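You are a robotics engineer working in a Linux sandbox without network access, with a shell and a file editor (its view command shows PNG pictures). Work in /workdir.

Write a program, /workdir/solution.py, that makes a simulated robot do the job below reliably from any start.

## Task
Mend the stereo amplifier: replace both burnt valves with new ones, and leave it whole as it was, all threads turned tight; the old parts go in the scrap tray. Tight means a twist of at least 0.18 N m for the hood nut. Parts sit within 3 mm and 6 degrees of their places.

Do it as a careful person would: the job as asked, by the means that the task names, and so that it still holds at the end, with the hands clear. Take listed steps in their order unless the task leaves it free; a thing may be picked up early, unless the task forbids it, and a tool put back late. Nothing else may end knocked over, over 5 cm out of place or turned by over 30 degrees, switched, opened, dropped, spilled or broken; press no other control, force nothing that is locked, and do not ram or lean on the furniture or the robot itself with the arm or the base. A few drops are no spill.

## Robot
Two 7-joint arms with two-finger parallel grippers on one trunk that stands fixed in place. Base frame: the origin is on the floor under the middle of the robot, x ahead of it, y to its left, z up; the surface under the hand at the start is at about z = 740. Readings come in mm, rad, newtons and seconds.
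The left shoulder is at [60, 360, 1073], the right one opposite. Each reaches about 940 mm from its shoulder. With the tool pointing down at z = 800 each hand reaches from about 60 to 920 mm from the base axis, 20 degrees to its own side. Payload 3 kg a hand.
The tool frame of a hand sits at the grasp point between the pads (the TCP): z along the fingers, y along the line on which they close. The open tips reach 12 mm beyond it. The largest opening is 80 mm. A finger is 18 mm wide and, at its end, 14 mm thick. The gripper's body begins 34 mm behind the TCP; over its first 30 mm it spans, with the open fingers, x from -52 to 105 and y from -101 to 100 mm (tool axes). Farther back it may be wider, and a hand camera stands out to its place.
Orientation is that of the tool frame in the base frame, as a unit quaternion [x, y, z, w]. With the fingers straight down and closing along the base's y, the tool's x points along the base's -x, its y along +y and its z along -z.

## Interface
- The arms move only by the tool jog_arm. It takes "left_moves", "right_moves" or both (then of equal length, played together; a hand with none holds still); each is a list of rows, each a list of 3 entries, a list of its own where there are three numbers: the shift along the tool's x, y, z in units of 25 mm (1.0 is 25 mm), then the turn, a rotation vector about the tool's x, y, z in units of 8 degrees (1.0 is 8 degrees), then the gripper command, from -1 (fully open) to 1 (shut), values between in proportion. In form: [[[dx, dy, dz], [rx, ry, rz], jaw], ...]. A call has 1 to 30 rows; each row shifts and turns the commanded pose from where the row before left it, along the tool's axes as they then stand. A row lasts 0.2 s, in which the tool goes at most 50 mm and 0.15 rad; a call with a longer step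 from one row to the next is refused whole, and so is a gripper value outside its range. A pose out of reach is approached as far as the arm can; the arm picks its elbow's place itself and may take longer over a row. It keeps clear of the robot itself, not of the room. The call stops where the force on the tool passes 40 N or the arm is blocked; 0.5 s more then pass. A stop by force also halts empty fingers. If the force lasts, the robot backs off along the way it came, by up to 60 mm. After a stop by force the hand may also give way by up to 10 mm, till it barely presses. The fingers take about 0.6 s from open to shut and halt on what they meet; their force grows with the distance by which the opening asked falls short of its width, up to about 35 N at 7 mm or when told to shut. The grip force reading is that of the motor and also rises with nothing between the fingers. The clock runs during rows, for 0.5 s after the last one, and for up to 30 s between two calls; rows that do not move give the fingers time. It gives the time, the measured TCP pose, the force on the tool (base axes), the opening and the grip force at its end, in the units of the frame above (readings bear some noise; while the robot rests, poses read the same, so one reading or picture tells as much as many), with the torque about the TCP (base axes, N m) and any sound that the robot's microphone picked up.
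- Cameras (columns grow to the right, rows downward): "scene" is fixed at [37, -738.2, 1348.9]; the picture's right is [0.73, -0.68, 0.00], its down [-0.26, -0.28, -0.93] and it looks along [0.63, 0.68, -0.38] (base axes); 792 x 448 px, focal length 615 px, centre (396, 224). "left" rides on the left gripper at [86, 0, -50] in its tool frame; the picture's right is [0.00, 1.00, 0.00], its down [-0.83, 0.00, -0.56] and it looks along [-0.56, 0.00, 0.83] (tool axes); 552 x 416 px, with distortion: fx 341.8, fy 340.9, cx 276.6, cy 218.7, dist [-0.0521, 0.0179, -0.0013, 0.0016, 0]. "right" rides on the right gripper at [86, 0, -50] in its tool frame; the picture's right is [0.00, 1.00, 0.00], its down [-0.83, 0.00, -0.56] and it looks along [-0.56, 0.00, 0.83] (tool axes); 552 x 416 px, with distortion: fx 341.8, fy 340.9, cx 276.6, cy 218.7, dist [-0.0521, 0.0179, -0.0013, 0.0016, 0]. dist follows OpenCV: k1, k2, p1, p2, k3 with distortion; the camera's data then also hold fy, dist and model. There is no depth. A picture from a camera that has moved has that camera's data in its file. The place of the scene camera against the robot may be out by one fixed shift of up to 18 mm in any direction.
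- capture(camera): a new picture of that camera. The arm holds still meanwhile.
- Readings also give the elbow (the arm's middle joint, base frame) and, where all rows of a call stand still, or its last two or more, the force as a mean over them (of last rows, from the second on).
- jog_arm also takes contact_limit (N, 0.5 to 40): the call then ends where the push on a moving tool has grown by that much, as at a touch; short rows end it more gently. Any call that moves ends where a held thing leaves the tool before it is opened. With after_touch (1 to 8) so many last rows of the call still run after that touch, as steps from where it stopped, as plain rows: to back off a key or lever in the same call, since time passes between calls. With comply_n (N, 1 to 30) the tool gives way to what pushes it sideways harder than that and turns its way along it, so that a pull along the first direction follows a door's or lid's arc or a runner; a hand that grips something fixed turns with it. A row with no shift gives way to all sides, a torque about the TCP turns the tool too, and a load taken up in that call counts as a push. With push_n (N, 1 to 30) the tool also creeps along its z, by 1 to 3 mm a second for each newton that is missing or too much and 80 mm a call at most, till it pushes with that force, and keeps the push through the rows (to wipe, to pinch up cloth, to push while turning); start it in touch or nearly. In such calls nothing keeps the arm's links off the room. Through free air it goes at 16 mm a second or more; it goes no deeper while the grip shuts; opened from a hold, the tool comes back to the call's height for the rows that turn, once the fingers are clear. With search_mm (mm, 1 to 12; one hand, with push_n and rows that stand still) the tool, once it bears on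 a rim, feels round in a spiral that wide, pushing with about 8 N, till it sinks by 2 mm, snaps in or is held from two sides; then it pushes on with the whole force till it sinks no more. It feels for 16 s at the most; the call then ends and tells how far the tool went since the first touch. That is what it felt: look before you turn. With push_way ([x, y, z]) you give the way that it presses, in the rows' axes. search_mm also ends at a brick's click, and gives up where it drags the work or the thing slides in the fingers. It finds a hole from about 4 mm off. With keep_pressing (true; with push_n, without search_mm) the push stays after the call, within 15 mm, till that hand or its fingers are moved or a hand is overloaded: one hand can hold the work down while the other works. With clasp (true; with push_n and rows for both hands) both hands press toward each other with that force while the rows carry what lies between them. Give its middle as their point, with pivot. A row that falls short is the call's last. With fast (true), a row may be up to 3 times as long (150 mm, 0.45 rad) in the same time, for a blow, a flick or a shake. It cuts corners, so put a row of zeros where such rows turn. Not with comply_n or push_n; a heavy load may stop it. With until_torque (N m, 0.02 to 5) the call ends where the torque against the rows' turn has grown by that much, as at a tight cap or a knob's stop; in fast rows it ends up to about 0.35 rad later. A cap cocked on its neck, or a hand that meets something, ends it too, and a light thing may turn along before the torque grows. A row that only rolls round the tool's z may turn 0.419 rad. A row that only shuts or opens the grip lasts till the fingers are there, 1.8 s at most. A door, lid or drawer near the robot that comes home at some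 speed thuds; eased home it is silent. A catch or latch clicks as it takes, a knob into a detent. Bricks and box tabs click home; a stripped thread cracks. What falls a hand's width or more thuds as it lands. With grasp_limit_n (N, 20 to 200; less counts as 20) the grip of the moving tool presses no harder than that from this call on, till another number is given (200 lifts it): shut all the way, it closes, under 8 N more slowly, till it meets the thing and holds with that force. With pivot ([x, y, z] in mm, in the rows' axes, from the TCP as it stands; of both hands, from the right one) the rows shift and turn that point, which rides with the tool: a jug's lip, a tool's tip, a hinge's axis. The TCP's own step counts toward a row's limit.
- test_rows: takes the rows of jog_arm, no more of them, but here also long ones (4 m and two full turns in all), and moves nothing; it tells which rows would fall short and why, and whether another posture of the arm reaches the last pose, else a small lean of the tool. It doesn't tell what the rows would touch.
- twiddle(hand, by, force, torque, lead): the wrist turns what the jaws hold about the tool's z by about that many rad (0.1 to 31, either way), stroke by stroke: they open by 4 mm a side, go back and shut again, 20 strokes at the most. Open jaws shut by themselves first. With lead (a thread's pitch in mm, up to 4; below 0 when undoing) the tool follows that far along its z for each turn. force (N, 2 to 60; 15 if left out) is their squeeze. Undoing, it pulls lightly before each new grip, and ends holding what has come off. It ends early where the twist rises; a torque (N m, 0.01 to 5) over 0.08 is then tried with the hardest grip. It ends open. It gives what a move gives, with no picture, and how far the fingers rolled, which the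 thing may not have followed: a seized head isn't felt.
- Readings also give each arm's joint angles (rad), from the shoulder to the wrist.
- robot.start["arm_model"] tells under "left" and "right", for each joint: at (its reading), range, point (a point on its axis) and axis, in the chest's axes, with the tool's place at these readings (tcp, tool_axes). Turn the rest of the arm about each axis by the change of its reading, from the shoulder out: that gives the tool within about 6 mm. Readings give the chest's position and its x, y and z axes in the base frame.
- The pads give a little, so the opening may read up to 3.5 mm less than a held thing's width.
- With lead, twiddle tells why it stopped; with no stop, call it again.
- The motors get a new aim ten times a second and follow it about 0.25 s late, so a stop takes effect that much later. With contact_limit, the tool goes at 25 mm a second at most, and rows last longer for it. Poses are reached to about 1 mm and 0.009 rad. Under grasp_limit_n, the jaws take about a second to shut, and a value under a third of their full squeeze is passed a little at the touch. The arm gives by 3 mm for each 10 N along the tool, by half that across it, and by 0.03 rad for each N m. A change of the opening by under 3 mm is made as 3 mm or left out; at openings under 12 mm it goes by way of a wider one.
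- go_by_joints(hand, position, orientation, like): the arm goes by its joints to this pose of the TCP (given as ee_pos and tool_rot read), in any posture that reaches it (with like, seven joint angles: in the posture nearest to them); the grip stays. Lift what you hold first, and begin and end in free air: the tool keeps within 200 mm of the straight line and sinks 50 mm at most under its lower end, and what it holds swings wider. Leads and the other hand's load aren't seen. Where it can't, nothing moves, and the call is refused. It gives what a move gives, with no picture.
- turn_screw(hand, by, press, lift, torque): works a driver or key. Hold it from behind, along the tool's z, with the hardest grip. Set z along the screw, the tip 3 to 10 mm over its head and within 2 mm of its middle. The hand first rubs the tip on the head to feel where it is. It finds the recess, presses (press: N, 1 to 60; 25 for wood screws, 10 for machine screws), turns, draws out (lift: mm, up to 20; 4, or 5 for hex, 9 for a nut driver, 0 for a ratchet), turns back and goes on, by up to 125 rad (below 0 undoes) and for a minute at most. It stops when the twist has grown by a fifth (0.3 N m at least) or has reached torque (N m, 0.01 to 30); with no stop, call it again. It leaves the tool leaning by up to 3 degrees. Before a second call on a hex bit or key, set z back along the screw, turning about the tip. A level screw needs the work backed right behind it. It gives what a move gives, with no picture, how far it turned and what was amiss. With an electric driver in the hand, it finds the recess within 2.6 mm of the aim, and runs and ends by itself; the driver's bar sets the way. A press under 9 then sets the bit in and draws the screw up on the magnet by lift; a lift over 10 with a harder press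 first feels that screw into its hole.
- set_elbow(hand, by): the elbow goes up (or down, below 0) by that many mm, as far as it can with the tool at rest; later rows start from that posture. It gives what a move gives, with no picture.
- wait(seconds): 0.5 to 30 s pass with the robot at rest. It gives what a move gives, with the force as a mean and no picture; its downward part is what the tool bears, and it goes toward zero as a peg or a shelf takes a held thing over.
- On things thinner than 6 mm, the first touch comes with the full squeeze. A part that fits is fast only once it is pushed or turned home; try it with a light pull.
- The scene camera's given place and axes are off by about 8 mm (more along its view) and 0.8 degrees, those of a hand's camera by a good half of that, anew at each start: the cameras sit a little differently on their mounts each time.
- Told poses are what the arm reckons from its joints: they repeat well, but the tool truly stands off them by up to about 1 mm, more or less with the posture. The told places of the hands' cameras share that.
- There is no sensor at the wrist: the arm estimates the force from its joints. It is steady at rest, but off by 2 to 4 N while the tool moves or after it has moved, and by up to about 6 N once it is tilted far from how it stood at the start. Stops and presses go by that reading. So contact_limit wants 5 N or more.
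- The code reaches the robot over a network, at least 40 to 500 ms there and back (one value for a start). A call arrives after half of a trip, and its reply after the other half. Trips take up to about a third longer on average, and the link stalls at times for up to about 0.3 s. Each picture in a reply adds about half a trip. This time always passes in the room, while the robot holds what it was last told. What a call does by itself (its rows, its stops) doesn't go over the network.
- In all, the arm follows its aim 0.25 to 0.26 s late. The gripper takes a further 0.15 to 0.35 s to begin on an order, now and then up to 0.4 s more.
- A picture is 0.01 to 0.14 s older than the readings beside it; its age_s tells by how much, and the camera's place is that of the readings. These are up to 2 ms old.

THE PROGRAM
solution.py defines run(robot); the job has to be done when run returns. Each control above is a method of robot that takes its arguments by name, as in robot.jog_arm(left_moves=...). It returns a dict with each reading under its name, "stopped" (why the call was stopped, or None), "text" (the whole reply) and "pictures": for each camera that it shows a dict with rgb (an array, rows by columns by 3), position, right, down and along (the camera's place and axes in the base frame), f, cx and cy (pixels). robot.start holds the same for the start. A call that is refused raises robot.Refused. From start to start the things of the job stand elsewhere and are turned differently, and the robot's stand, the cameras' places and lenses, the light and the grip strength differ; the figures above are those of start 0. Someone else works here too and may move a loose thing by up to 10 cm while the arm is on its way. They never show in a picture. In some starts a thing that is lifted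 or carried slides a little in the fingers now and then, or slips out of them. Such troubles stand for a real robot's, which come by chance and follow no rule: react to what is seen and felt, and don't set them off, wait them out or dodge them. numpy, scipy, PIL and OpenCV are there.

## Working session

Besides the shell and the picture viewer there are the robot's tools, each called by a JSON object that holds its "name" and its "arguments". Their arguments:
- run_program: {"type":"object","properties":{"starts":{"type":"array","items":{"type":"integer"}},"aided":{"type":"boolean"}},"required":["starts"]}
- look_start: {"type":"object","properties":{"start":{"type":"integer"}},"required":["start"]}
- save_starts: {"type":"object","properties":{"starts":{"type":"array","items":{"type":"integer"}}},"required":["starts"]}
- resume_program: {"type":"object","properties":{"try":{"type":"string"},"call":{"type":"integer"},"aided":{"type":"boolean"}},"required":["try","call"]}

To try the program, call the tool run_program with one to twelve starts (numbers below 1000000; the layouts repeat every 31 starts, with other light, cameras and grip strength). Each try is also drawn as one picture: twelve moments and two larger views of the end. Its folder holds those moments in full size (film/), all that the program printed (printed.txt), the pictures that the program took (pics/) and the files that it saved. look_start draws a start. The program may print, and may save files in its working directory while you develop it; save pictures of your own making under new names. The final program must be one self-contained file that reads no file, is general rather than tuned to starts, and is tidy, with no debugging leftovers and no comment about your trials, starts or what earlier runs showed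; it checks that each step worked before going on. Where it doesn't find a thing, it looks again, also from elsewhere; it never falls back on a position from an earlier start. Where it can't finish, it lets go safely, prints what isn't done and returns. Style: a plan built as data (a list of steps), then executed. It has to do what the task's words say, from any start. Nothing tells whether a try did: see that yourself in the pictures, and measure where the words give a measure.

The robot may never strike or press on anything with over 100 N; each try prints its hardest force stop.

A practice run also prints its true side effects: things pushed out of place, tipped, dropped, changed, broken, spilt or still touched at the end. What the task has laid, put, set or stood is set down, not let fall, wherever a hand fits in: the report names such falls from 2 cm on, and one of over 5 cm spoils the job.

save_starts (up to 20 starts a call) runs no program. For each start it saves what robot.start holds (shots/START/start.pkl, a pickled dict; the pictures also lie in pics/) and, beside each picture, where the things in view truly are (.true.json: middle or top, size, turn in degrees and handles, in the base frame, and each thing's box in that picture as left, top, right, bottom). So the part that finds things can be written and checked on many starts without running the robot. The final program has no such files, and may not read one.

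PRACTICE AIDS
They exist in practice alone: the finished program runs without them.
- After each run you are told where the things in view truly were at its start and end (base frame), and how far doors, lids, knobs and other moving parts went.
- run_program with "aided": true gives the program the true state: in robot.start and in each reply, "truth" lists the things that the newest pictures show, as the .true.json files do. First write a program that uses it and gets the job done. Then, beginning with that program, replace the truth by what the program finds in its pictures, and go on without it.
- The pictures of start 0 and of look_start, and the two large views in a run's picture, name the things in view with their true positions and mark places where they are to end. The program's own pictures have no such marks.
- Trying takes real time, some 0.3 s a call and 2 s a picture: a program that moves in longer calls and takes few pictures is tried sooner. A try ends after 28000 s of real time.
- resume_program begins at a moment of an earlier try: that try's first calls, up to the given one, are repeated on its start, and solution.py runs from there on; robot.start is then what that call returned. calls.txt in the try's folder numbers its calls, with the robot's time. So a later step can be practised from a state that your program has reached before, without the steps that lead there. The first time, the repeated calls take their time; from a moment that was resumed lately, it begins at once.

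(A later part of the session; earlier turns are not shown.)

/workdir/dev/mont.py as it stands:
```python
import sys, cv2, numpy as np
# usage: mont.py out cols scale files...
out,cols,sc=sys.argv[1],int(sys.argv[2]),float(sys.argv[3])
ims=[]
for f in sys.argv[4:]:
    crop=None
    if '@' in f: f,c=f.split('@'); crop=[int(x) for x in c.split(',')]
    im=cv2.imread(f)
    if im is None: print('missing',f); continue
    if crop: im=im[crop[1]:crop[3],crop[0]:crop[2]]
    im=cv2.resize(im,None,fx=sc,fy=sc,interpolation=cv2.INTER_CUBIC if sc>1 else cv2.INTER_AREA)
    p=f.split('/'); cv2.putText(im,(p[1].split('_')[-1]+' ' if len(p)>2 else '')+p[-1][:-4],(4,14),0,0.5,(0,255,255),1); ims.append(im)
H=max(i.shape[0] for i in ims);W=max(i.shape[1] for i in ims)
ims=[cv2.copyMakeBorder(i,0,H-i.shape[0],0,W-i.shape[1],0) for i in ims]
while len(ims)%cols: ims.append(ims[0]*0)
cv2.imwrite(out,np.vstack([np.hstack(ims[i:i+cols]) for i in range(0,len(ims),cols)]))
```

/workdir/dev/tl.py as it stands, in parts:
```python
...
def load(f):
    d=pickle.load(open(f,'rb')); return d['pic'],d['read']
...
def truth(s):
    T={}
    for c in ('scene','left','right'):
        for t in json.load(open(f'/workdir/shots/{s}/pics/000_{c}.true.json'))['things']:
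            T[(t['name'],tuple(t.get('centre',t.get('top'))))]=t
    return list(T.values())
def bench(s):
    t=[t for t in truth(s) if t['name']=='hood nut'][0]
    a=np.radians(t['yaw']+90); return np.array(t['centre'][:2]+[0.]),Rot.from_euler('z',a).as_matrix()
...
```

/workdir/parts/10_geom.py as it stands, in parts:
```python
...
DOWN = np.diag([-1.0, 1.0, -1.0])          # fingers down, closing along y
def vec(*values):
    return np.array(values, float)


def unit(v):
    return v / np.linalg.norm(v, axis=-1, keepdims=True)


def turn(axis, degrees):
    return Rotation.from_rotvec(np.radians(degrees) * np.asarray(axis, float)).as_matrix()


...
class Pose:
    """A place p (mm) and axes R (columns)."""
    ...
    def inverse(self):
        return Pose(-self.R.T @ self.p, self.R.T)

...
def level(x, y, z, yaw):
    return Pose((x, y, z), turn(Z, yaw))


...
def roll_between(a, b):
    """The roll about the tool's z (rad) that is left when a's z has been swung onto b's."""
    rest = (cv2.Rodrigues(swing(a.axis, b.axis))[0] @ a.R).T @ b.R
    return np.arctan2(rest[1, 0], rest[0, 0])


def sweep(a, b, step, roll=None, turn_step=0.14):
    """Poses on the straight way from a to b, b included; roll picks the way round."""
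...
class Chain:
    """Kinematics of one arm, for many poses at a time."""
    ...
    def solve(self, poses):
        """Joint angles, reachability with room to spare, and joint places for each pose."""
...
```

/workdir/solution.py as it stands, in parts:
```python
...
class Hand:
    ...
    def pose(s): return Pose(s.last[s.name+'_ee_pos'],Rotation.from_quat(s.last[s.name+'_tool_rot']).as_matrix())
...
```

View /workdir/v/a.png

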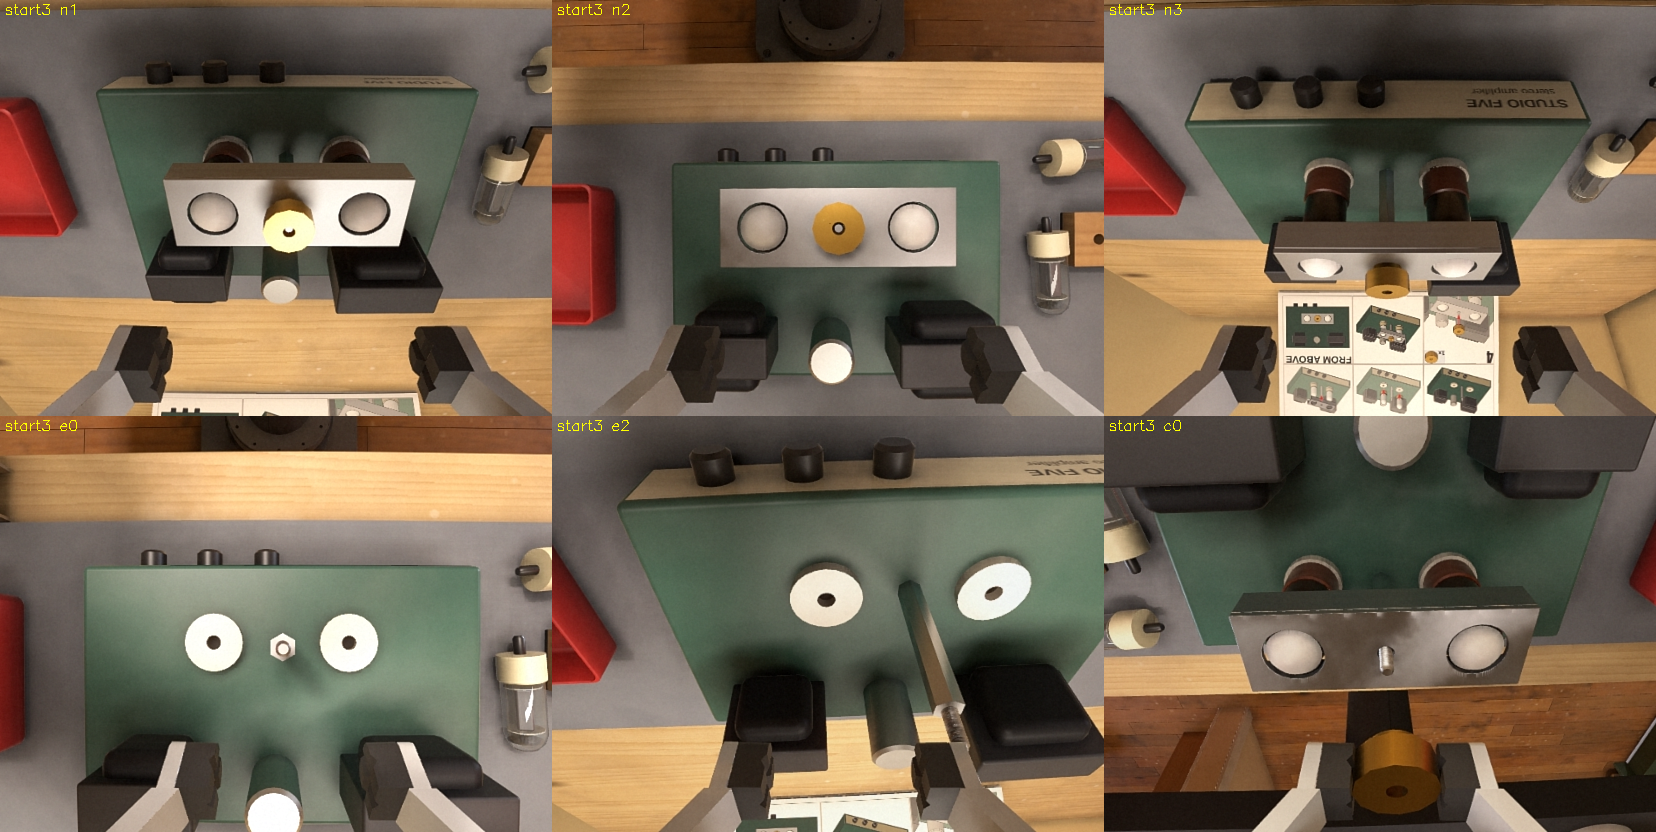

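```bash
cd /workdir; python dev/mont.py v/a.png 2 1 shots/18/pics/000_scene.png shots/3/pics/000_scene.png shots/0/pics/000_scene.png shots/9/pics/000_scene.png; python - <<'EOF'
import sys; sys.path.insert(0,'dev')
from tl import *
for s in range(31):
    o,R=bench(s)
    print(s,o[:2],[(((np.array(t['centre'])-o)@R).round().astype(int).tolist(),t['yaw'],t['tilt']) for t in truth(s) if t['name']=='new valve'], sorted({t['name'] for t in truth(s)}-{'new valve','burnt valve','hood nut','valve hood','scrap','scrap tray','valve holder','stereo amplifier','kit board'})[:2])
EOF
```

```text
0 [754.  52.] [([62, 303, 763], 1.0, 92), ([93, 201, 763], 138.0, 92)] []
1 [654. -98.] [([84, 317, 764], 84.0, 92), ([12, 170, 777], 6.0, 59)] []
2 [554.   2.] [([77, 257, 764], 92.0, 92), ([20, 187, 764], 0.0, 92)] []
3 [604.   2.] [([-59, 220, 764], 95.0, 92), ([38, 190, 764], 5.0, 92)] []
4 [ 604. -148.] [([37, 330, 764], 154.0, 92), ([47, 192, 764], -2.0, 92)] []
5 [604.  52.] [([-13, 340, 763], 51.0, 92), ([68, 212, 763], -35.0, 92)] []
6 [654. -48.] [([-55, 347, 764], 124.0, 92), ([-1, 189, 764], 177.0, 92)] []
7 [654. -48.] [([-49, 322, 764], 85.0, 92), ([-42, 213, 764], -124.0, 92)] []
8 [704.   2.] [([10, 336, 764], 10.0, 92), ([15, 232, 798], -90.0, 0)] []
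9 [704.   2.] [([34, 358, 764], 37.0, 92), ([-13, 165, 764], 154.0, 92)] []
10 [704. -48.] [([-31, 335, 764], -119.0, 92), ([-53, 184, 764], -170.0, 92)] []
11 [654. -48.] [([-24, 334, 764], 176.0, 92), ([60, 176, 764], 142.0, 92)] []
12 [654.  52.] [([60, 293, 764], -86.0, 92), ([93, 195, 764], -162.0, 92)] []
13 [504. -48.] [([51, 356, 764], -147.0, 92), ([-54, 200, 764], -42.0, 92)] []
14 [604.  52.] [([-100, 237, 761], 138.0, 105), ([79, 202, 763], 179.0, 92)] []
15 [654. -48.] [([89, 320, 764], -38.0, 92), ([-26, 190, 764], 110.0, 92)] []
16 [454.   2.] [([15, 373, 764], -46.0, 92), ([30, 165, 764], -18.0, 92)] []
17 [704.  52.] [([-72, 281, 764], 93.0, 92), ([90, 184, 764], 169.0, 92)] []
18 [ 499. -426.] [([-56, 337, 763], 112.0, 92), ([17, 181, 763], -140.0, 92)] []
19 [604. -48.] [([-5, 358, 763], -68.0, 92), ([-37, 233, 763], 146.0, 92)] []
20 [754.   2.] [([34, 330, 764], 177.0, 92), ([54, 203, 764], 59.0, 92)] []
21 [654. -48.] [([-50, 285, 764], -134.0, 92), ([-5, 169, 764], -47.0, 92)] []
22 [654.   2.] [([69, 342, 764], -145.0, 92), ([69, 176, 764], -95.0, 92)] []
23 [654.   2.] [([-68, 238, 763], 94.0, 92), ([68, 199, 763], -85.0, 92)] []
24 [704.  52.] [([33, 378, 763], -35.0, 92), ([66, 196, 763], -168.0, 92)] []
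25 [704.   2.] [([-15, 329, 764], 176.0, 92), ([44, 179, 764], -180.0, 92)] []
26 [754.  52.] [([-50, 327, 764], -68.0, 92), ([27, 171, 764], -34.0, 92)] []
27 [504.  52.] [([-68, 332, 764], 110.0, 92), ([77, 165, 764], -152.0, 92)] []
28 [604. -48.] [([-35, 360, 764], -76.0, 92), ([73, 233, 764], -120.0, 92)] []
29 [604.  52.] [([63, 331, 767], 43.0, 98), ([-37, 170, 764], -178.0, 92)] []
30 [ 704. -148.] [([91, 353, 764], 60.0, 92), ([93, 234, 764], -39.0, 92)] []
```

View /workdir/v/a.png

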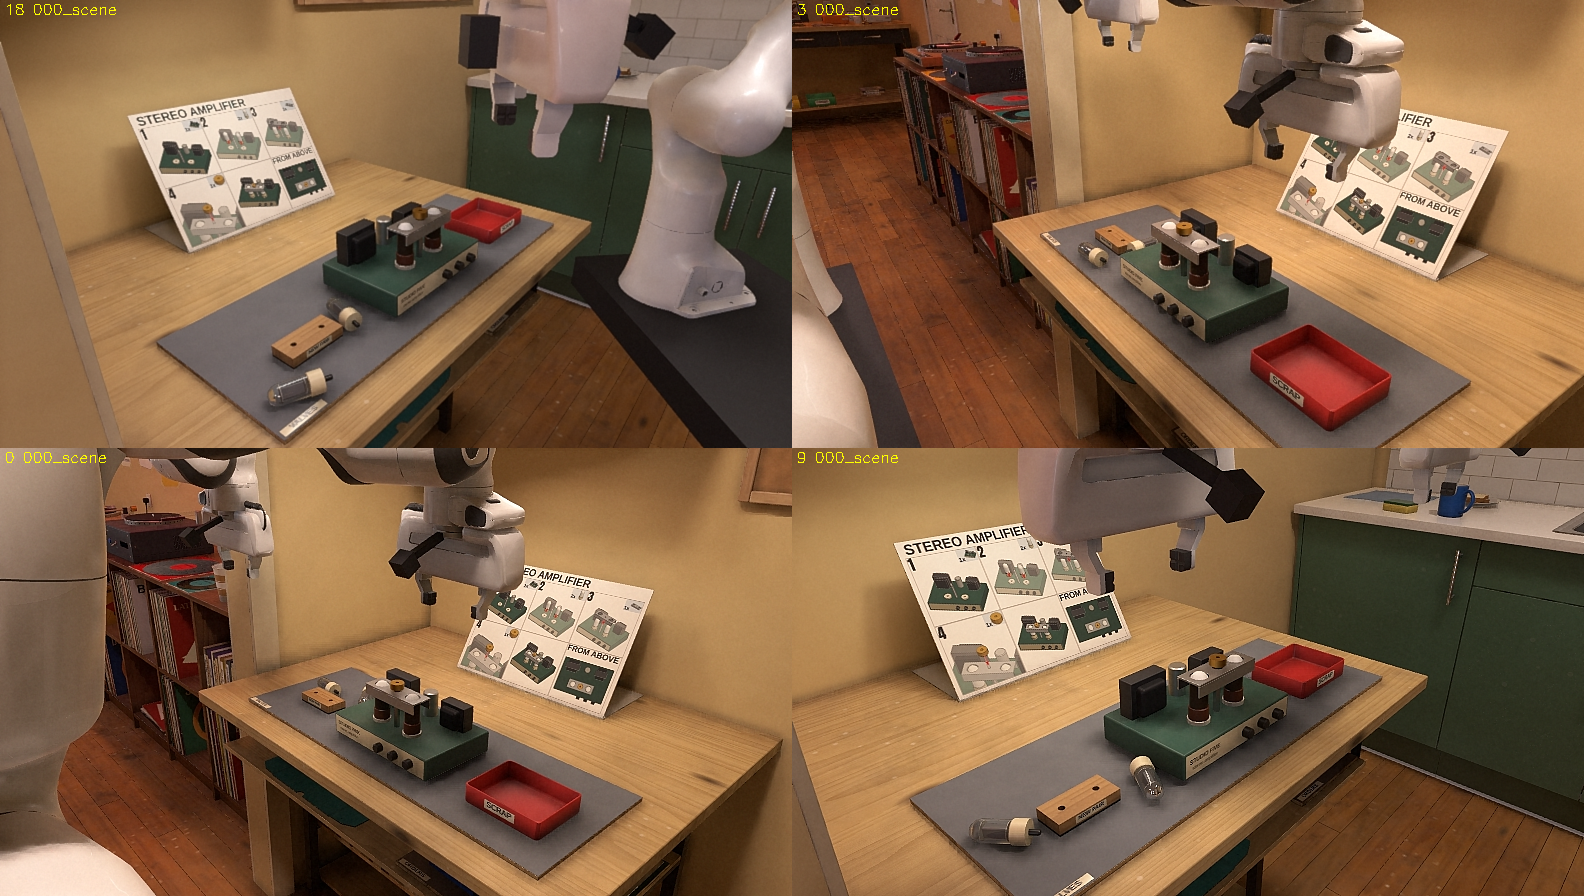

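```bash
cd /workdir; cat > parts/20_shapes.py <<'EOF'


# ---------------------------------------------------------------- shapes
# A kind of thing has solids (for clearance and for what hides what), edges and colour patches.

def block(x0, x1, y0, y1, z0, z1, corner=0):
    return [(x0 + x1) / 2, (y0 + y1) / 2, (z0 + z1) / 2, abs(x1 - x0) / 2, abs(y1 - y0) / 2, abs(z1 - z0) / 2, corner]


def rod(r, z0, z1, x=0, y=0):
    return block(x - r, x + r, y - r, y + r, z0, z1, r)


def skin(solid, spacing):
    """Points on the surface of a solid."""
    middle, half, corner = solid[:3], solid[3:6], solid[6]
    ticks = [np.linspace(-h, h, int(np.ceil(2 * h / spacing)) + 1) for h in half]
    points = np.stack(np.meshgrid(*ticks), -1).reshape(-1, 3)
    points = points[(abs(points) > half - 1e-6).any(1)]
    out = np.sign(points[:, :2]) * np.maximum(abs(points[:, :2]) - half[:2] + corner, 0)
    size = np.linalg.norm(out, axis=1, keepdims=True) + 1e-9
    points[:, :2] -= out * np.maximum(1 - corner / size, 0)
    return points + middle


class Kind:
    def __init__(self, name, solids, edges=(), patches=(), turned=False):
        self.name, self.solids, self.turned = name, np.array(solids, float), turned
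        self.edges, self.patches = np.vstack(edges) if edges else None, patches
        self.low = (self.solids[:, :3] - self.solids[:, 3:6]).min(0)
        self.high = (self.solids[:, :3] + self.solids[:, 3:6]).max(0)

    @cached_property
    def skin(self):
        return np.vstack([skin(s, 4.7 if s[3:6].max() < 13 else 11) for s in self.solids])

    def distance(self, points):
        corner = self.solids[:, 6]
        q = abs(points[:, None] - self.solids[:, :3]) - self.solids[:, 3:6]
        x, y, z = q[..., 0] + corner, q[..., 1] + corner, q[..., 2]
        flat = np.hypot(np.maximum(x, 0), np.maximum(y, 0)) + np.minimum(np.maximum(x, y), 0) - corner
        return (np.hypot(np.maximum(flat, 0), np.maximum(z, 0)) + np.minimum(np.maximum(flat, z), 0)).min(1)


class Thing:
    def __init__(self, kind, pose):
        self.kind, self.pose = kind, pose


def gap(points, things, most=30.0):
    """Distance of each point from the nearest of the things, up to the most that matters."""
    gaps = np.full(points.shape[:-1], most)
    for thing in things:
        local = (points - thing.pose.p) @ thing.pose.R
        near = ((local > thing.kind.low - most) & (local < thing.kind.high + most)).all(-1)
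        gaps[near] = np.minimum(gaps[near], thing.kind.distance(local[near]))
    return gaps


def placed(points, poses):
    """The points as each of the poses carries them."""
    return np.array([a.p for a in poses])[:, None] + points @ np.array([a.R.T for a in poses])


@cache
def gripper(opening):
    half = opening / 2
    fingers = [block(-9, 9, s * (half + y0), s * (half + y1), z0, z1) for s in (1, -1)
               for y0, y1, z0, z1 in ((0, 14, -8, 12), (5, 20, -15, -8), (9, 26, -34, -15))]
    body = [block(-21, 21, -101, 101, -48, -34, 8), block(-30, 30, -101, 101, -108, -48, 20),
            block(-52, -28, -16, 16, -80, -47), block(73, 108, -14, 14, -86, -50), block(30, 73, -6, 6, -99, -72),
            rod(46, -165, -108), block(-30, 30, 0, 88, -145, -108, 25)]
    return Kind("gripper", fingers + body)
EOF
cat > parts/40_hand.py <<'EOF'


# ---------------------------------------------------------------- hands

CAMERA = Pose((86, 0, -50), np.array([[0, 1, 0], [-0.829, 0, -0.559], [-0.559, 0, 0.829]]).T)


class Trouble(Exception):
    """A step went otherwise than meant."""


class Hand:
    def __init__(self, robot, name):
        self.robot, self.name, start = robot, name, robot.start
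        self.chain = Chain(start["arm_model"][name], Pose(start["chest position"], np.transpose(start["chest axes"])))
        self.side = np.sign(self.chain.shoulder[1])
        self.mount = np.zeros(6)                 # how the camera sits off its told place
        self.load = self.hold = None             # the held thing and its pose in the tool's frame
        self.note(start)
        self.aim, self.opening = self.pose, 80

    def note(self, reply):
        self.reply = reply
        self.pose = Pose(reply[self.name + "_ee_pos"], Rotation.from_quat(reply[self.name + "_tool_rot"]).as_matrix())
        self.width, self.joints = reply[self.name + "_width"], np.array(reply[self.name + "_joint angles"])
        if self.load:
            self.load.pose = self.pose @ self.hold
        return reply["stopped"] or ""

    def rows(self, poses):
        steps = [a.inverse() @ b for a, b in zip([self.aim] + poses, poses)]
        return {self.name + "_moves": [[list(s.p / 25), list(np.degrees(Rotation.from_matrix(s.R).as_rotvec()) / 8),
                                        float(1 - self.opening / 40)] for s in steps]}

    def follow(self, poses, **options):
        """Jogs through the poses; gives the reason if the arm was stopped or fell short."""
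        for i in range(0, len(poses), 30):
            part = poses[i:i + 30]
            stopped = self.note(self.robot.jog_arm(**self.rows(part), **options))
            miss = part[-1].inverse() @ self.pose
            shift, twist = np.linalg.norm(miss.p), np.degrees(Rotation.from_matrix(miss.R).magnitude())
            self.aim = self.pose if stopped or shift > 1.5 or twist > 0.8 else part[-1]
            if stopped or shift > 8 or twist > 4:
                return stopped or "the arm fell short"
        return ""

    def reaches(self, poses):
        """Asks the robot whether its arm would follow these poses."""
        few = poses[::-1][::len(poses) // 30 + 1][::-1]
        return "every row is in reach" in self.robot.test_rows(**self.rows(few))["text"]

    def move(self, goal, step, **options):
        return self.follow(sweep(self.aim, goal, step), **options)

    def grip(self, opening):
        self.opening = opening
        self.follow([self.aim])

    def route(self, a, b, step):
        """The straight way from a to b, rolled the way round that the last joint allows; or None."""
        short = roll_between(a, b)
        for roll in (short, short - np.sign(short) * 2 * np.pi):
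            poses = sweep(a, b, step, roll)
            q, reached, _ = self.chain.solve([a] + poses)
            if reached[1:].all() and abs(np.diff(q, axis=0)).max() < 0.6:
                return poses
        return None

    def clearance(self, poses, things, opening=None, hold=None):
        """For each pose, the least gap between the things and the gripper with what it holds."""
        points = gripper(round(self.width if opening is None else opening)).skin
        if hold:
            points = np.vstack([points, hold.pose(hold.kind.skin)])
        return np.concatenate([gap(placed(points, poses[i:i + 200]), things).min(1) for i in range(0, len(poses), 200)])

    def ease(self, poses, things):
        """For each pose, the cost of the arm's posture there; infinite if out of reach or too near the things."""
        q, reached, joints = self.chain.solve(poses)
        links = np.stack([joints[:, 6] + 107 * np.array([-a.axis for a in poses]), joints[:, 5],
                          0.75 * joints[:, 5] + 0.25 * joints[:, 3], (joints[:, 5] + joints[:, 3]) / 2, joints[:, 3]], 1)
        reached &= gap(links, things, 80.0).min(1) > 75
        cost = (4 * np.maximum(0.45 - q[:, 5], 0) * (0.5 + abs(q[:, 4])) + 3 * np.maximum(1.0 - q[:, 3], 0)
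                + 0.3 * q[:, 4] ** 2 + 3 * np.maximum(abs(q[:, 6] - self.chain.limits[6].mean()) - 2.2, 0))
        return np.where(reached, cost, np.inf)
EOF
sed -i '1i from functools import cache, cached_property\n' parts/10_geom.py
cat > dev/collect.py <<'EOF'
import pickle,time
np.set_printoptions(precision=2, suppress=True, linewidth=160)
ROOM=Kind('room',[block(-95,205,-400,400,-8,0),block(-152,650,-480,530,-50,-8),block(0,700,530,600,-8,1200),block(-64,122,-131,131,0,142)])
def viewposes(target,dist,pitches,yaws,row=-0.12):
    out=[]
    for p in pitches:
        for y in yaws:
            R=turn(Z,y)@DOWN@turn(Y,p)
            out.append(Pose(target-R@CAMERA(dist*unit(vec(0,row,1))),R))
    return out
def travel(h,goal,things):
    for up in (0,50,100):
        z=max(h.aim.p[2],goal.p[2])+up
        way=[h.aim,Pose((*h.aim.p[:2],z),h.aim.R),Pose((*goal.p[:2],z),goal.R),goal] if up else [h.aim,goal]
        legs=[h.route(a,b,45) for a,b in zip(way,way[1:])]
        if any(l is None for l in legs): continue
        poses=sum(legs,[])
        if h.clearance(poses,things).min()<15 or not np.isfinite(h.ease(poses,things)).all(): continue
        if not h.reaches(poses):
            print('  test_rows says no:',h.robot.test_rows(**h.rows(poses[::-1][::len(poses)//30+1][::-1]))['text'][:300]); return False
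        s=h.follow(poses)
        if s: print('  stop',s)
        return True
    return False
def snap(h,name):
    r=h.robot.capture(camera=h.name); pic=r['pictures'][h.name]
    pickle.dump(dict(pic=pic,read={**{k:v for k,v in h.reply.items() if k!='pictures'},'truth':r.get('truth')}),open(name+'.pkl','wb'))
def run(robot):
    t0=time.time()
    pickle.dump(dict(robot.start),open('start.pkl','wb'))
    t=[t for t in robot.start['truth'] if t['name']=='stereo amplifier'][0]
    B=level(*t['centre'][:2],748,t['yaw']+90)@Pose((-28,0,0)); things=[Thing(ROOM,B)]
    H={n:Hand(robot,n) for n in('left','right')}
    def park(h):
        for x,y in((380,400),(330,400),(300,330),(380,250)):
            if travel(h,Pose((x,h.side*y,1080),DOWN),things): return
        print('no park',h.name)
    park(H['left'])
    for n in('right','left'):
        h=H[n]; k=0
        jobs=[((0,0,100),230,y) for y in(0,90,-90,180)]+[((0,0,110),170,30)]
        jobs+=[((40,-280,10),330,0)] if n=='right' else []
        jobs+=[((20,270,10),330,0),((20,270,10),300,-70),((20,270,10),300,70)] if n=='left' or B.p[1]<-300 else []
        for tgt,dist,yaw in jobs:
            C=viewposes(B(tgt),dist,(-10,5,20,34),np.arange(-60,61,20)+yaw+B.yaw)
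            cost=h.ease(C,things)+np.repeat([1.2,0.5,0,0.1],7)+np.tile(abs(np.arange(-3,4))*0.3,4)+np.where(h.clearance(C,things)<15,np.inf,0)
            for i in np.argsort(cost)[:4]:
                if np.isfinite(cost[i]) and travel(h,C[i],things):
                    snap(h,f'{n[0]}{k}'); print(n,k,h.reply['time_s'],h.pose.p,h.joints,h.chain.solve([h.pose])[0][0]); break
            else: print(n,k,'none')
            k+=1
        if n=='right': park(h)
    print('real',time.time()-t0)
EOF
cat parts/10_geom.py parts/20_shapes.py parts/40_hand.py dev/collect.py > solution.py
```

```text
(no output)
```

{"name": "run_program", "arguments": {"starts": [31,32,39,49], "aided": true}}

```text
start 31: the program ran to its end; ended at 79 s after 49 calls; force stops 0; side effects: none; picture: runs/014_start31/film.png
truly, at the start (base frame, mm): valve hood middle [754.0, 52.0, 862.0], turned -90.0 degrees; new valve middle [816.0, 355.0, 763.0], turned 1.0 degrees; new valve middle [847.0, 253.0, 763.0], turned 138.0 degrees; hood nut middle [754.0, 52.0, 881.0], turned -90.0 degrees; burnt valve middle [754.0, 94.0, 834.0], turned -90.0 degrees; burnt valve middle [754.0, 10.0, 834.0], turned -90.0 degrees; scrap top [779.0, -228.0, 752.0], turned -90.0 degrees; scrap tray middle [779.0, -228.0, 765.0], turned -90.0 degrees; stereo amplifier middle [782.0, 52.0, 817.0], turned -90.0 degrees; kit board middle [809.0, 52.0, 744.0], turned -90.0 degrees
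truly, at the end (base frame, mm): valve hood middle [754.0, 52.0, 862.0], turned -90.0 degrees; new valve middle [816.0, 355.0, 763.0], turned 1.0 degrees; new valve middle [847.0, 253.0, 763.0], turned 138.0 degrees; hood nut middle [754.0, 52.0, 881.0], turned -90.0 degrees; burnt valve middle [754.0, 94.0, 834.0], turned -90.0 degrees; burnt valve middle [754.0, 10.0, 834.0], turned -90.0 degrees; scrap top [779.0, -228.0, 752.0], turned -90.0 degrees; valve holder middle [769.0, 312.0, 758.0], turned -90.0 degrees; stereo amplifier middle [782.0, 52.0, 817.0], turned -90.0 degrees; kit board middle [809.0, 52.0, 744.0], turned -90.0 degrees; teal mailer front wall middle [676.0, 237.0, 601.0], turned to 0.0 degrees (shut 90.0, open 0.0)
truly, parts that move: teal mailer right front ear turns from 90 (shut) to 0 (open) degrees: -0 at the start, -0 to -0 on the way, -0 at the end; teal mailer front wall turns from 90 (shut) to 0 (open) degrees: 0 at the start, 0 to 0 on the way, 0 at the end
right 0 4.0 [708.1  51.9 997.5] [ 0.52  0.7   0.1   1.27 -0.19  1.04  0.68] [ 0.53  0.7   0.08  1.28 -0.17  1.03  0.67]
right 1 9.3 [723.3  69.6 999.5] [ 0.42  0.83  0.37  1.09 -0.65  1.19 -1.74] [ 0.62  0.8   0.04  1.11 -0.39  1.12 -1.83]
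right 2 18.0 [753.4 -19.1 986.4] [0.27 0.7  0.12 1.35 0.59 0.96 1.61] [0.23 0.71 0.17 1.35 0.56 0.95 1.62]
right 3 27.3 [718.9  52.1 999.5] [ 0.22  0.71  0.51  1.38 -0.67  0.92 -2.21] [ 0.55  0.65  0.06  1.4  -0.31  0.82 -2.37]
right 4 33.4 [746.   47.4 958.3] [ 0.41  0.85  0.2   1.14 -0.18  1.    0.09] [ 0.48  0.84  0.08  1.14 -0.08  0.99  0.04]
right 5 36.2 [ 750.9 -228.5 1004.7] [ 0.12  0.6   0.08  1.36 -0.03  1.27  0.2 ] [ 0.16  0.6   0.03  1.36 -0.    1.27  0.19]
left 0 43.9 [ 748.8   52.3 1003.7] [ 0.32  0.85  0.17  0.95 -0.1   1.43  0.46] [ 0.38  0.84  0.07  0.95 -0.02  1.43  0.43]
left 1 47.8 [754.2 122.9 986.9] [0.1  0.61 0.15 1.5  0.59 0.99 1.47] [0.11 0.61 0.13 1.49 0.61 1.   1.47]
left 2 54.9 [741.7  18.7 999.3] [ 0.4   0.89  0.29  0.94 -0.56  1.46 -1.23] [ 0.54  0.86  0.02  0.95 -0.36  1.41 -1.3 ]
left 3 58.2 [ 718.2   52.3 1000.3] [-0.01  0.54  0.55  1.68 -0.62  0.75 -2.3 ] [ 0.42  0.47  0.05  1.7  -0.28  0.67 -2.5 ]
left 4 67.0 [769.3  91.7 950.9] [0.27 0.83 0.02 1.15 0.36 1.22 1.37] [0.21 0.83 0.11 1.15 0.29 1.2  1.4 ]
left 5 70.3 [ 733.1  322.  1007. ] [ 0.03  0.5   0.03  1.52 -0.01  1.22  0.05] [0.05 0.5  0.01 1.52 0.   1.22 0.05]
left 6 73.5 [782.6 297.  979.6] [ 0.1   0.79  0.11  1.11 -0.38  1.44 -0.95] [ 0.18  0.78 -0.02  1.12 -0.29  1.42 -0.99]
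left 7 78.6 [782.6 346.2 980.5] [-0.02  0.74 -0.07  1.21  0.37  1.36  1.05] [-0.09  0.74  0.04  1.21  0.3   1.34  1.08]
real 95.58771800994873

start 32: the program ran to its end; ended at 73 s after 47 calls; force stops 0; side effects: none; picture: runs/014_start32/film.png
truly, at the start (base frame, mm): valve hood middle [654.0, -98.0, 862.0], turned -90.0 degrees; new valve middle [738.0, 219.0, 764.0], turned 84.0 degrees; new valve middle [666.0, 72.0, 777.0], turned 6.0 degrees; hood nut middle [654.0, -98.0, 881.0], turned -90.0 degrees; burnt valve middle [654.0, -56.0, 834.0], turned -90.0 degrees; burnt valve middle [654.0, -140.0, 834.0], turned -90.0 degrees; scrap top [679.0, -378.0, 752.0], turned -90.0 degrees; scrap tray middle [679.0, -378.0, 765.0], turned -90.0 degrees; stereo amplifier middle [682.0, -98.0, 817.0], turned -90.0 degrees; kit board middle [709.0, -98.0, 744.0], turned -90.0 degrees; valve holder middle [669.0, 162.0, 758.0], turned -90.0 degrees
truly, at the end (base frame, mm): valve hood middle [654.0, -98.0, 862.0], turned -90.0 degrees; new valve middle [738.0, 219.0, 764.0], turned 84.0 degrees; new valve middle [666.0, 72.0, 777.0], turned 6.0 degrees; hood nut middle [654.0, -98.0, 881.0], turned -90.0 degrees; burnt valve middle [654.0, -56.0, 834.0], turned -90.0 degrees; burnt valve middle [654.0, -140.0, 834.0], turned -90.0 degrees; scrap top [679.0, -378.0, 752.0], turned -90.0 degrees; valve holder middle [669.0, 162.0, 758.0], turned -90.0 degrees; stereo amplifier middle [682.0, -98.0, 817.0], turned -90.0 degrees; kit board middle [709.0, -98.0, 744.0], turned -90.0 degrees; teal mailer front wall middle [576.0, 87.0, 601.0], turned to 0.0 degrees (shut 90.0, open 0.0); scrap tray middle [679.0, -378.0, 765.0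], turned -90.0 degrees
truly, parts that move: teal mailer front wall turns from 90 (shut) to 0 (open) degrees: 0 at the start, 0 to 0 on the way, 0 at the end
right 0 4.7 [688.1 -97.7 999.7] [0.27 0.73 0.13 1.13 0.04 1.6  0.38] [0.31 0.73 0.07 1.13 0.07 1.61 0.36]
right 1 8.6 [654.  -63.  999.3] [ 0.32  0.55  0.29  1.48 -0.45  1.36 -0.84] [ 0.49  0.53  0.07  1.49 -0.34  1.33 -0.9 ]
right 2 14.8 [ 653.6 -168.9  986.9] [0.1  0.29 0.09 1.97 0.74 0.9  1.29] [0.1  0.29 0.09 1.97 0.74 0.9  1.29]
right 3 24.0 [618.4 -98.  999.7] [ 0.05  0.18  0.41  2.14 -0.43  0.56 -2.36] [ 0.39  0.17  0.06  2.15 -0.33  0.54 -2.43]
right 4 29.5 [690.  -77.4 950.3] [ 0.39  0.83  0.06  1.08 -0.07  1.58 -0.07] [ 0.39  0.83  0.06  1.08 -0.07  1.58 -0.06]
right 5 33.1 [ 716.3 -377.2 1008.7] [ 0.04  0.64 -0.1   1.26  0.04  1.59 -0.05] [-0.02  0.64 -0.01  1.26 -0.    1.6  -0.02]
left 0 40.6 [ 647.7  -98.5 1002.6] [ 0.48  0.79  0.27  1.07 -0.14  1.37  0.72] [ 0.58  0.78  0.11  1.07 -0.03  1.37  0.67]
left 1 44.1 [678.7 -31.1 987.1] [0.23 0.65 0.28 1.45 0.49 1.05 1.43] [0.31 0.64 0.17 1.44 0.57 1.08 1.39]
left 2 49.7 [ 654.6  -91.5 1004.3] [ 0.4   0.81  0.44  1.09 -0.38  1.37 -0.75] [ 0.61  0.76  0.1   1.09 -0.13  1.34 -0.86]
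left 3 53.5 [ 619.8  -97.1 1000.6] [ 0.18  0.58  0.66  1.63 -0.76  0.9  -1.98] [ 0.65  0.48  0.09  1.66 -0.39  0.77 -2.17]
left 4 61.0 [681.  -66.2 949.9] [0.41 0.84 0.18 1.13 0.22 1.24 1.33] [0.43 0.84 0.14 1.13 0.25 1.25 1.32]
left 5 63.8 [ 694.5  171.6 1009. ] [ 0.13  0.65  0.19  1.25 -0.01  1.58  0.3 ] [0.22 0.65 0.06 1.25 0.06 1.58 0.26]
left 6 67.0 [684.1 147.8 979.1] [ 0.15  0.6   0.33  1.45 -0.44  1.4  -0.64] [ 0.37  0.57  0.05  1.46 -0.29  1.36 -0.72]
left 7 72.1 [683.7 197.1 978.8] [0.07 0.42 0.12 1.74 0.34 1.07 1.23] [0.11 0.42 0.07 1.74 0.36 1.08 1.22]
real 97.4016809463501

start 39: the program crashed; ended at 0 s after 0 calls; force stops 0; side effects: none; picture: runs/014_start39/film.png
truly, at the start (base frame, mm): valve hood middle [704.0, 2.0, 862.0], turned -90.0 degrees; new valve middle [714.0, 338.0, 764.0], turned 10.0 degrees; new valve middle [719.0, 234.0, 798.0], turned -90.0 degrees; hood nut middle [704.0, 2.0, 881.0], turned -90.0 degrees; burnt valve middle [704.0, 44.0, 834.0], turned -90.0 degrees; burnt valve middle [704.0, -40.0, 834.0], turned -90.0 degrees; scrap top [729.0, -278.0, 752.0], turned -90.0 degrees; valve holder middle [719.0, 262.0, 758.0], turned -90.0 degrees; scrap tray middle [729.0, -278.0, 765.0], turned -90.0 degrees
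truly, at the end (base frame, mm): valve hood middle [704.0, 2.0, 862.0], turned -90.0 degrees; new valve middle [714.0, 338.0, 764.0], turned 10.0 degrees; new valve middle [719.0, 234.0, 798.0], turned -90.0 degrees; hood nut middle [704.0, 2.0, 881.0], turned -90.0 degrees; burnt valve middle [704.0, 44.0, 834.0], turned -90.0 degrees; burnt valve middle [704.0, -40.0, 834.0], turned -90.0 degrees; scrap top [729.0, -278.0, 752.0], turned -90.0 degrees; valve holder middle [719.0, 262.0, 758.0], turned -90.0 degrees; scrap tray middle [729.0, -278.0, 765.0], turned -90.0 degrees
Traceback (most recent call last):
  File "solution.py", line 327, in run
    t=[t for t in robot.start['truth'] if t['name']=='stereo amplifier'][0]
      ~~~~~~~~~~~~~~~~~~~~~~~~~~~~~~~~~~~~~~~~~~~~~~~~~~~~~~~~~~~~~~~~~~^^^
IndexError: list index out of range

start 49: the program ran to its end; ended at 66 s after 49 calls; force stops 0; side effects: none; picture: runs/014_start49/film.png
truly, at the start (base frame, mm): valve hood middle [499.0, -426.0, 862.0], turned -135.0 degrees; new valve middle [698.0, -148.0, 763.0], turned 112.0 degrees; new valve middle [639.0, -310.0, 763.0], turned -140.0 degrees; hood nut middle [499.0, -426.0, 881.0], turned -135.0 degrees; burnt valve middle [529.0, -396.0, 834.0], turned -135.0 degrees; burnt valve middle [470.0, -455.0, 834.0], turned -135.0 degrees; scrap top [319.0, -641.0, 752.0], turned -135.0 degrees; stereo amplifier middle [519.0, -446.0, 817.0], turned -135.0 degrees; scrap tray middle [319.0, -641.0, 765.0], turned -135.0 degrees; kit board middle [538.0, -465.0, 744.0], turned -135.0 degrees
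truly, at the end (base frame, mm): valve hood middle [499.0, -426.0, 862.0], turned -135.0 degrees; new valve middle [698.0, -148.0, 763.0], turned 112.0 degrees; new valve middle [639.0, -310.0, 763.0], turned -140.0 degrees; hood nut middle [499.0, -426.0, 881.0], turned -135.0 degrees; burnt valve middle [529.0, -396.0, 834.0], turned -135.0 degrees; burnt valve middle [470.0, -455.0, 834.0], turned -135.0 degrees; scrap top [319.0, -641.0, 752.0], turned -135.0 degrees; valve holder middle [694.0, -252.0, 758.0], turned -135.0 degrees; stereo amplifier middle [519.0, -446.0, 817.0], turned -135.0 degrees; kit board middle [538.0, -465.0, 744.0], turned -135.0 degrees; teal mailer front wall middle [575.0, -240.0, 601.0], turned to 0.0 degrees (shut 90.0, open 0.0); teal mailer middle [644.0, -309.0, 601.0], turned -135.0 degrees; teal mailer left front ear middle [671.0, -145.0, 601.0], turned to -0.0 degrees (shut 90.0, open 0.0); teal mailer left outer wall middle [743.0, -210.0, 601.0], turned to 0.0 degrees (shut 90.0, open 0.0); teal mailer left wall top middle [768.0, -185.0, 601.0], turned to 0.0 degrees (shut 90.0, open 0.0); teal mailer right front ear middle [480.0, -336.0, 601.0], turned to -0.0 degrees (shut 90.0, open 0.0)
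truly, parts that move: teal mailer right inner wall turns from 90 (shut) to 0 (open) degrees: 0 at the start, 0 to 0 on the way, 0 at the end; teal mailer right outer wall turns from 90 (shut) to 0 (open) degrees: 0 at the start, 0 to 0 on the way, 0 at the end; teal mailer right front ear turns from 90 (shut) to 0 (open) degrees: -0 at the start, -0 to -0 on the way, -0 at the end; teal mailer front wall turns from 90 (shut) to 0 (open) degrees: 0 at the start, 0 to 0 on the way, 0 at the end; teal mailer left outer wall turns from 90 (shut) to 0 (open) degrees: 0 at the start, 0 to 0 on the way, 0 at the end; teal mailer left wall top turns from 90 (shut) to 0 (open) degrees: 0 at the start, 0 to 0 on the way, 0 at the end; teal mailer left inner wall turns from 90 (shut) to 0 (open) degrees: 0 at the start, 0 to 0 on the way, 0 at the end; teal mailer left front ear turns from 90 (shut) to 0 (open) degrees: -0 at the start, -0 to -0 on the way, -0 at the end
[ 523.9 -401.7  999.9] [-0.24 -0.02  0.24  2.25 -0.26  1.17 -0.65] [ 0.   -0.02 -0.    2.25 -0.26  1.17 -0.65]
right 2 16.0 [ 448.5 -476.5  987.3] [-0.47 -0.35  0.03  2.74  0.91  0.75  1.24] [-0.33 -0.36 -0.1   2.75  0.86  0.72  1.27]
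right 3 24.8 [ 473.8 -401.5  999.3] [-0.03 -0.39 -0.04  2.76 -0.47  0.56 -2.05] [-0.08 -0.39  0.01  2.76 -0.44  0.56 -2.07]
right 4 29.9 [ 539.6 -437.4  949.7] [-0.14  0.17 -0.03  2.14  0.04  1.18  0.07] [-0.14  0.17 -0.03  2.14  0.04  1.18  0.07]
right 5 33.1 [ 345.6 -667.7 1008.8] [-0.46 -0.1  -0.35  2.31 -0.04  1.29  0.  ] [-0.65 -0.1  -0.16  2.31 -0.02  1.29 -0.01]
right 6 37.5 [ 720.2 -269.  1008.7] [-0.03  0.57  0.12  1.4   0.21  1.41  0.81] [0.03 0.57 0.04 1.4  0.25 1.42 0.79]
right 7 41.1 [ 671.8 -319.   966.7] [-0.09  0.26  0.07  2.09  0.83  0.73  1.36] [-0.08  0.26  0.06  2.09  0.84  0.73  1.36]
right 8 46.1 [ 728.3 -237.9  979.1] [ 0.09  0.75  0.18  1.16 -0.19  1.58 -0.16] [ 0.19  0.74  0.02  1.16 -0.1   1.58 -0.21]
left 0 none
left 1 none
  test_rows says no: left hand would fall short: row 21, 22, 23, 24, 25 (row 21: the arm would meet the other arm; short by 11.0 mm and 0.052 rad; no clear posture reaches the last pose from here; it does with the tool turned by [-0.14, -0.506, 0.0] rad about the base axes)
left 2 none
  test_rows says no: left hand would fall short: row 27, 28, 29 (row 27: the arm would meet the other arm; short by 14.0 mm and 0.07 rad; no clear posture reaches the last pose from here; it does with the tool turned by [-0.052, -0.471, 0.209] rad about the base axes)
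  test_rows says no: left hand would fall short: row 23, 24, 25, 26 (row 23: the arm would meet the other arm; short by 18.0 mm and 0.087 rad; no clear posture reaches the last pose from here; it does with the tool turned by [-0.227, -0.471, 0.0] rad about the base axes)
  test_rows says no: left hand would fall short: row 16 (row 16: the arm would meet the other arm; short by 16.0 mm and 0.087 rad; no clear posture reaches the last pose from here; it does with the tool turned by [-0.244, -0.105, 0.0] rad about the base axes)
left 3 none
left 4 none
left 5 55.6 [ 629.6 -174.   987.3] [ 0.91  0.74 -0.23  1.25  0.19  0.99 -0.13] [ 0.67  0.73  0.12  1.25 -0.09  0.98  0.01]
left 6 60.1 [ 625.4 -256.9  967.4] [ 0.98  0.93 -0.12  1.04 -0.51  0.91 -1.87] [ 0.91  0.93  0.    1.03 -0.63  0.93 -1.83]
left 7 66.2 [ 620.4 -227.8  962.2] [ 0.99  0.96 -0.31  0.94  0.18  1.11  0.5 ] [ 0.78  0.94  0.09  0.94 -0.19  1.12  0.64]
real 91.70778441429138
```

```bash
cd /workdir; ls runs; cat runs/*_start49/printed.txt | cut -c1-250
```

```text
003_start3
004_start3
005_start3
006_start3
007_start1
008_start3
009_start3
010_start3
011_start3
012_start3
013_start3
014_start31
014_start32
014_start39
014_start49
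right 0 5.9 [ 523.6 -451.8 1000.7] [-0.39  0.03  0.13  2.18  0.18  1.24  0.44] [-0.21  0.03 -0.05  2.18  0.19  1.24  0.44]
right 1 10.1 [ 523.9 -401.7  999.9] [-0.24 -0.02  0.24  2.25 -0.26  1.17 -0.65] [ 0.   -0.02 -0.    2.25 -0.26  1.17 -0.65]
right 2 16.0 [ 448.5 -476.5  987.3] [-0.47 -0.35  0.03  2.74  0.91  0.75  1.24] [-0.33 -0.36 -0.1   2.75  0.86  0.72  1.27]
right 3 24.8 [ 473.8 -401.5  999.3] [-0.03 -0.39 -0.04  2.76 -0.47  0.56 -2.05] [-0.08 -0.39  0.01  2.76 -0.44  0.56 -2.07]
right 4 29.9 [ 539.6 -437.4  949.7] [-0.14  0.17 -0.03  2.14  0.04  1.18  0.07] [-0.14  0.17 -0.03  2.14  0.04  1.18  0.07]
right 5 33.1 [ 345.6 -667.7 1008.8] [-0.46 -0.1  -0.35  2.31 -0.04  1.29  0.  ] [-0.65 -0.1  -0.16  2.31 -0.02  1.29 -0.01]
right 6 37.5 [ 720.2 -269.  1008.7] [-0.03  0.57  0.12  1.4   0.21  1.41  0.81] [0.03 0.57 0.04 1.4  0.25 1.42 0.79]
right 7 41.1 [ 671.8 -319.   966.7] [-0.09  0.26  0.07  2.09  0.83  0.73  1.36] [-0.08  0.26  0.06  2.09  0.84  0.73  1.36]
right 8 46.1 [ 728.3 -237.9  979.1] [ 0.09  0.75  0.18  1.16 -0.19  1.58 -0.16] [ 0.19  0.74  0.02  1.16 -0.1   1.58 -0.21]
left 0 none
left 1 none
  test_rows says no: left hand would fall short: row 21, 22, 23, 24, 25 (row 21: the arm would meet the other arm; short by 11.0 mm and 0.052 rad; no clear posture reaches the last pose from here; it does with the tool turned by [-0.14, -0.506, 0.0] 
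left 2 none
  test_rows says no: left hand would fall short: row 27, 28, 29 (row 27: the arm would meet the other arm; short by 14.0 mm and 0.07 rad; no clear posture reaches the last pose from here; it does with the tool turned by [-0.052, -0.471, 0.209] rad ab
  test_rows says no: left hand would fall short: row 23, 24, 25, 26 (row 23: the arm would meet the other arm; short by 18.0 mm and 0.087 rad; no clear posture reaches the last pose from here; it does with the tool turned by [-0.227, -0.471, 0.0] rad
  test_rows says no: left hand would fall short: row 16 (row 16: the arm would meet the other arm; short by 16.0 mm and 0.087 rad; no clear posture reaches the last pose from here; it does with the tool turned by [-0.244, -0.105, 0.0] rad about the b
left 3 none
left 4 none
left 5 55.6 [ 629.6 -174.   987.3] [ 0.91  0.74 -0.23  1.25  0.19  0.99 -0.13] [ 0.67  0.73  0.12  1.25 -0.09  0.98  0.01]
left 6 60.1 [ 625.4 -256.9  967.4] [ 0.98  0.93 -0.12  1.04 -0.51  0.91 -1.87] [ 0.91  0.93  0.    1.03 -0.63  0.93 -1.83]
left 7 66.2 [ 620.4 -227.8  962.2] [ 0.99  0.96 -0.31  0.94  0.18  1.11  0.5 ] [ 0.78  0.94  0.09  0.94 -0.19  1.12  0.64]
real 91.70778441429138
```

```bash
cd /workdir; ls runs/014_start32/pics | head -30 | tr '\n' ' '; python - <<'EOF'
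import pickle,cv2,numpy as np
ims=[]
for s,ns in((31,'r0 r3 l4 l5'),(32,'r1 l5 l6 l7'),(49,'r2 r4 r5 r6')):
    ims.append(np.hstack([cv2.resize(pickle.load(open(f'runs/014_start{s}/{n}.pkl','rb'))['pic']['rgb'][...,::-1],None,fx=.8,fy=.8,interpolation=cv2.INTER_AREA) for n in ns.split()]))
cv2.imwrite('v/a.png',np.vstack(ims))
EOF
```

```text
000_left.json 000_left.png 000_right.json 000_right.png 000_scene.json 000_scene.png 005_right.json 005_right.png 009_right.json 009_right.png 013_right.json 013_right.png 018_right.json 018_right.png 022_right.json 022_right.png 025_right.json 025_right.png 031_left.json 031_left.png 035_left.json 035_left.png 039_left.json 039_left.png 042_left.json 042_left.png 046_left.json 046_left.png 049_left.json 049_left.png 
```

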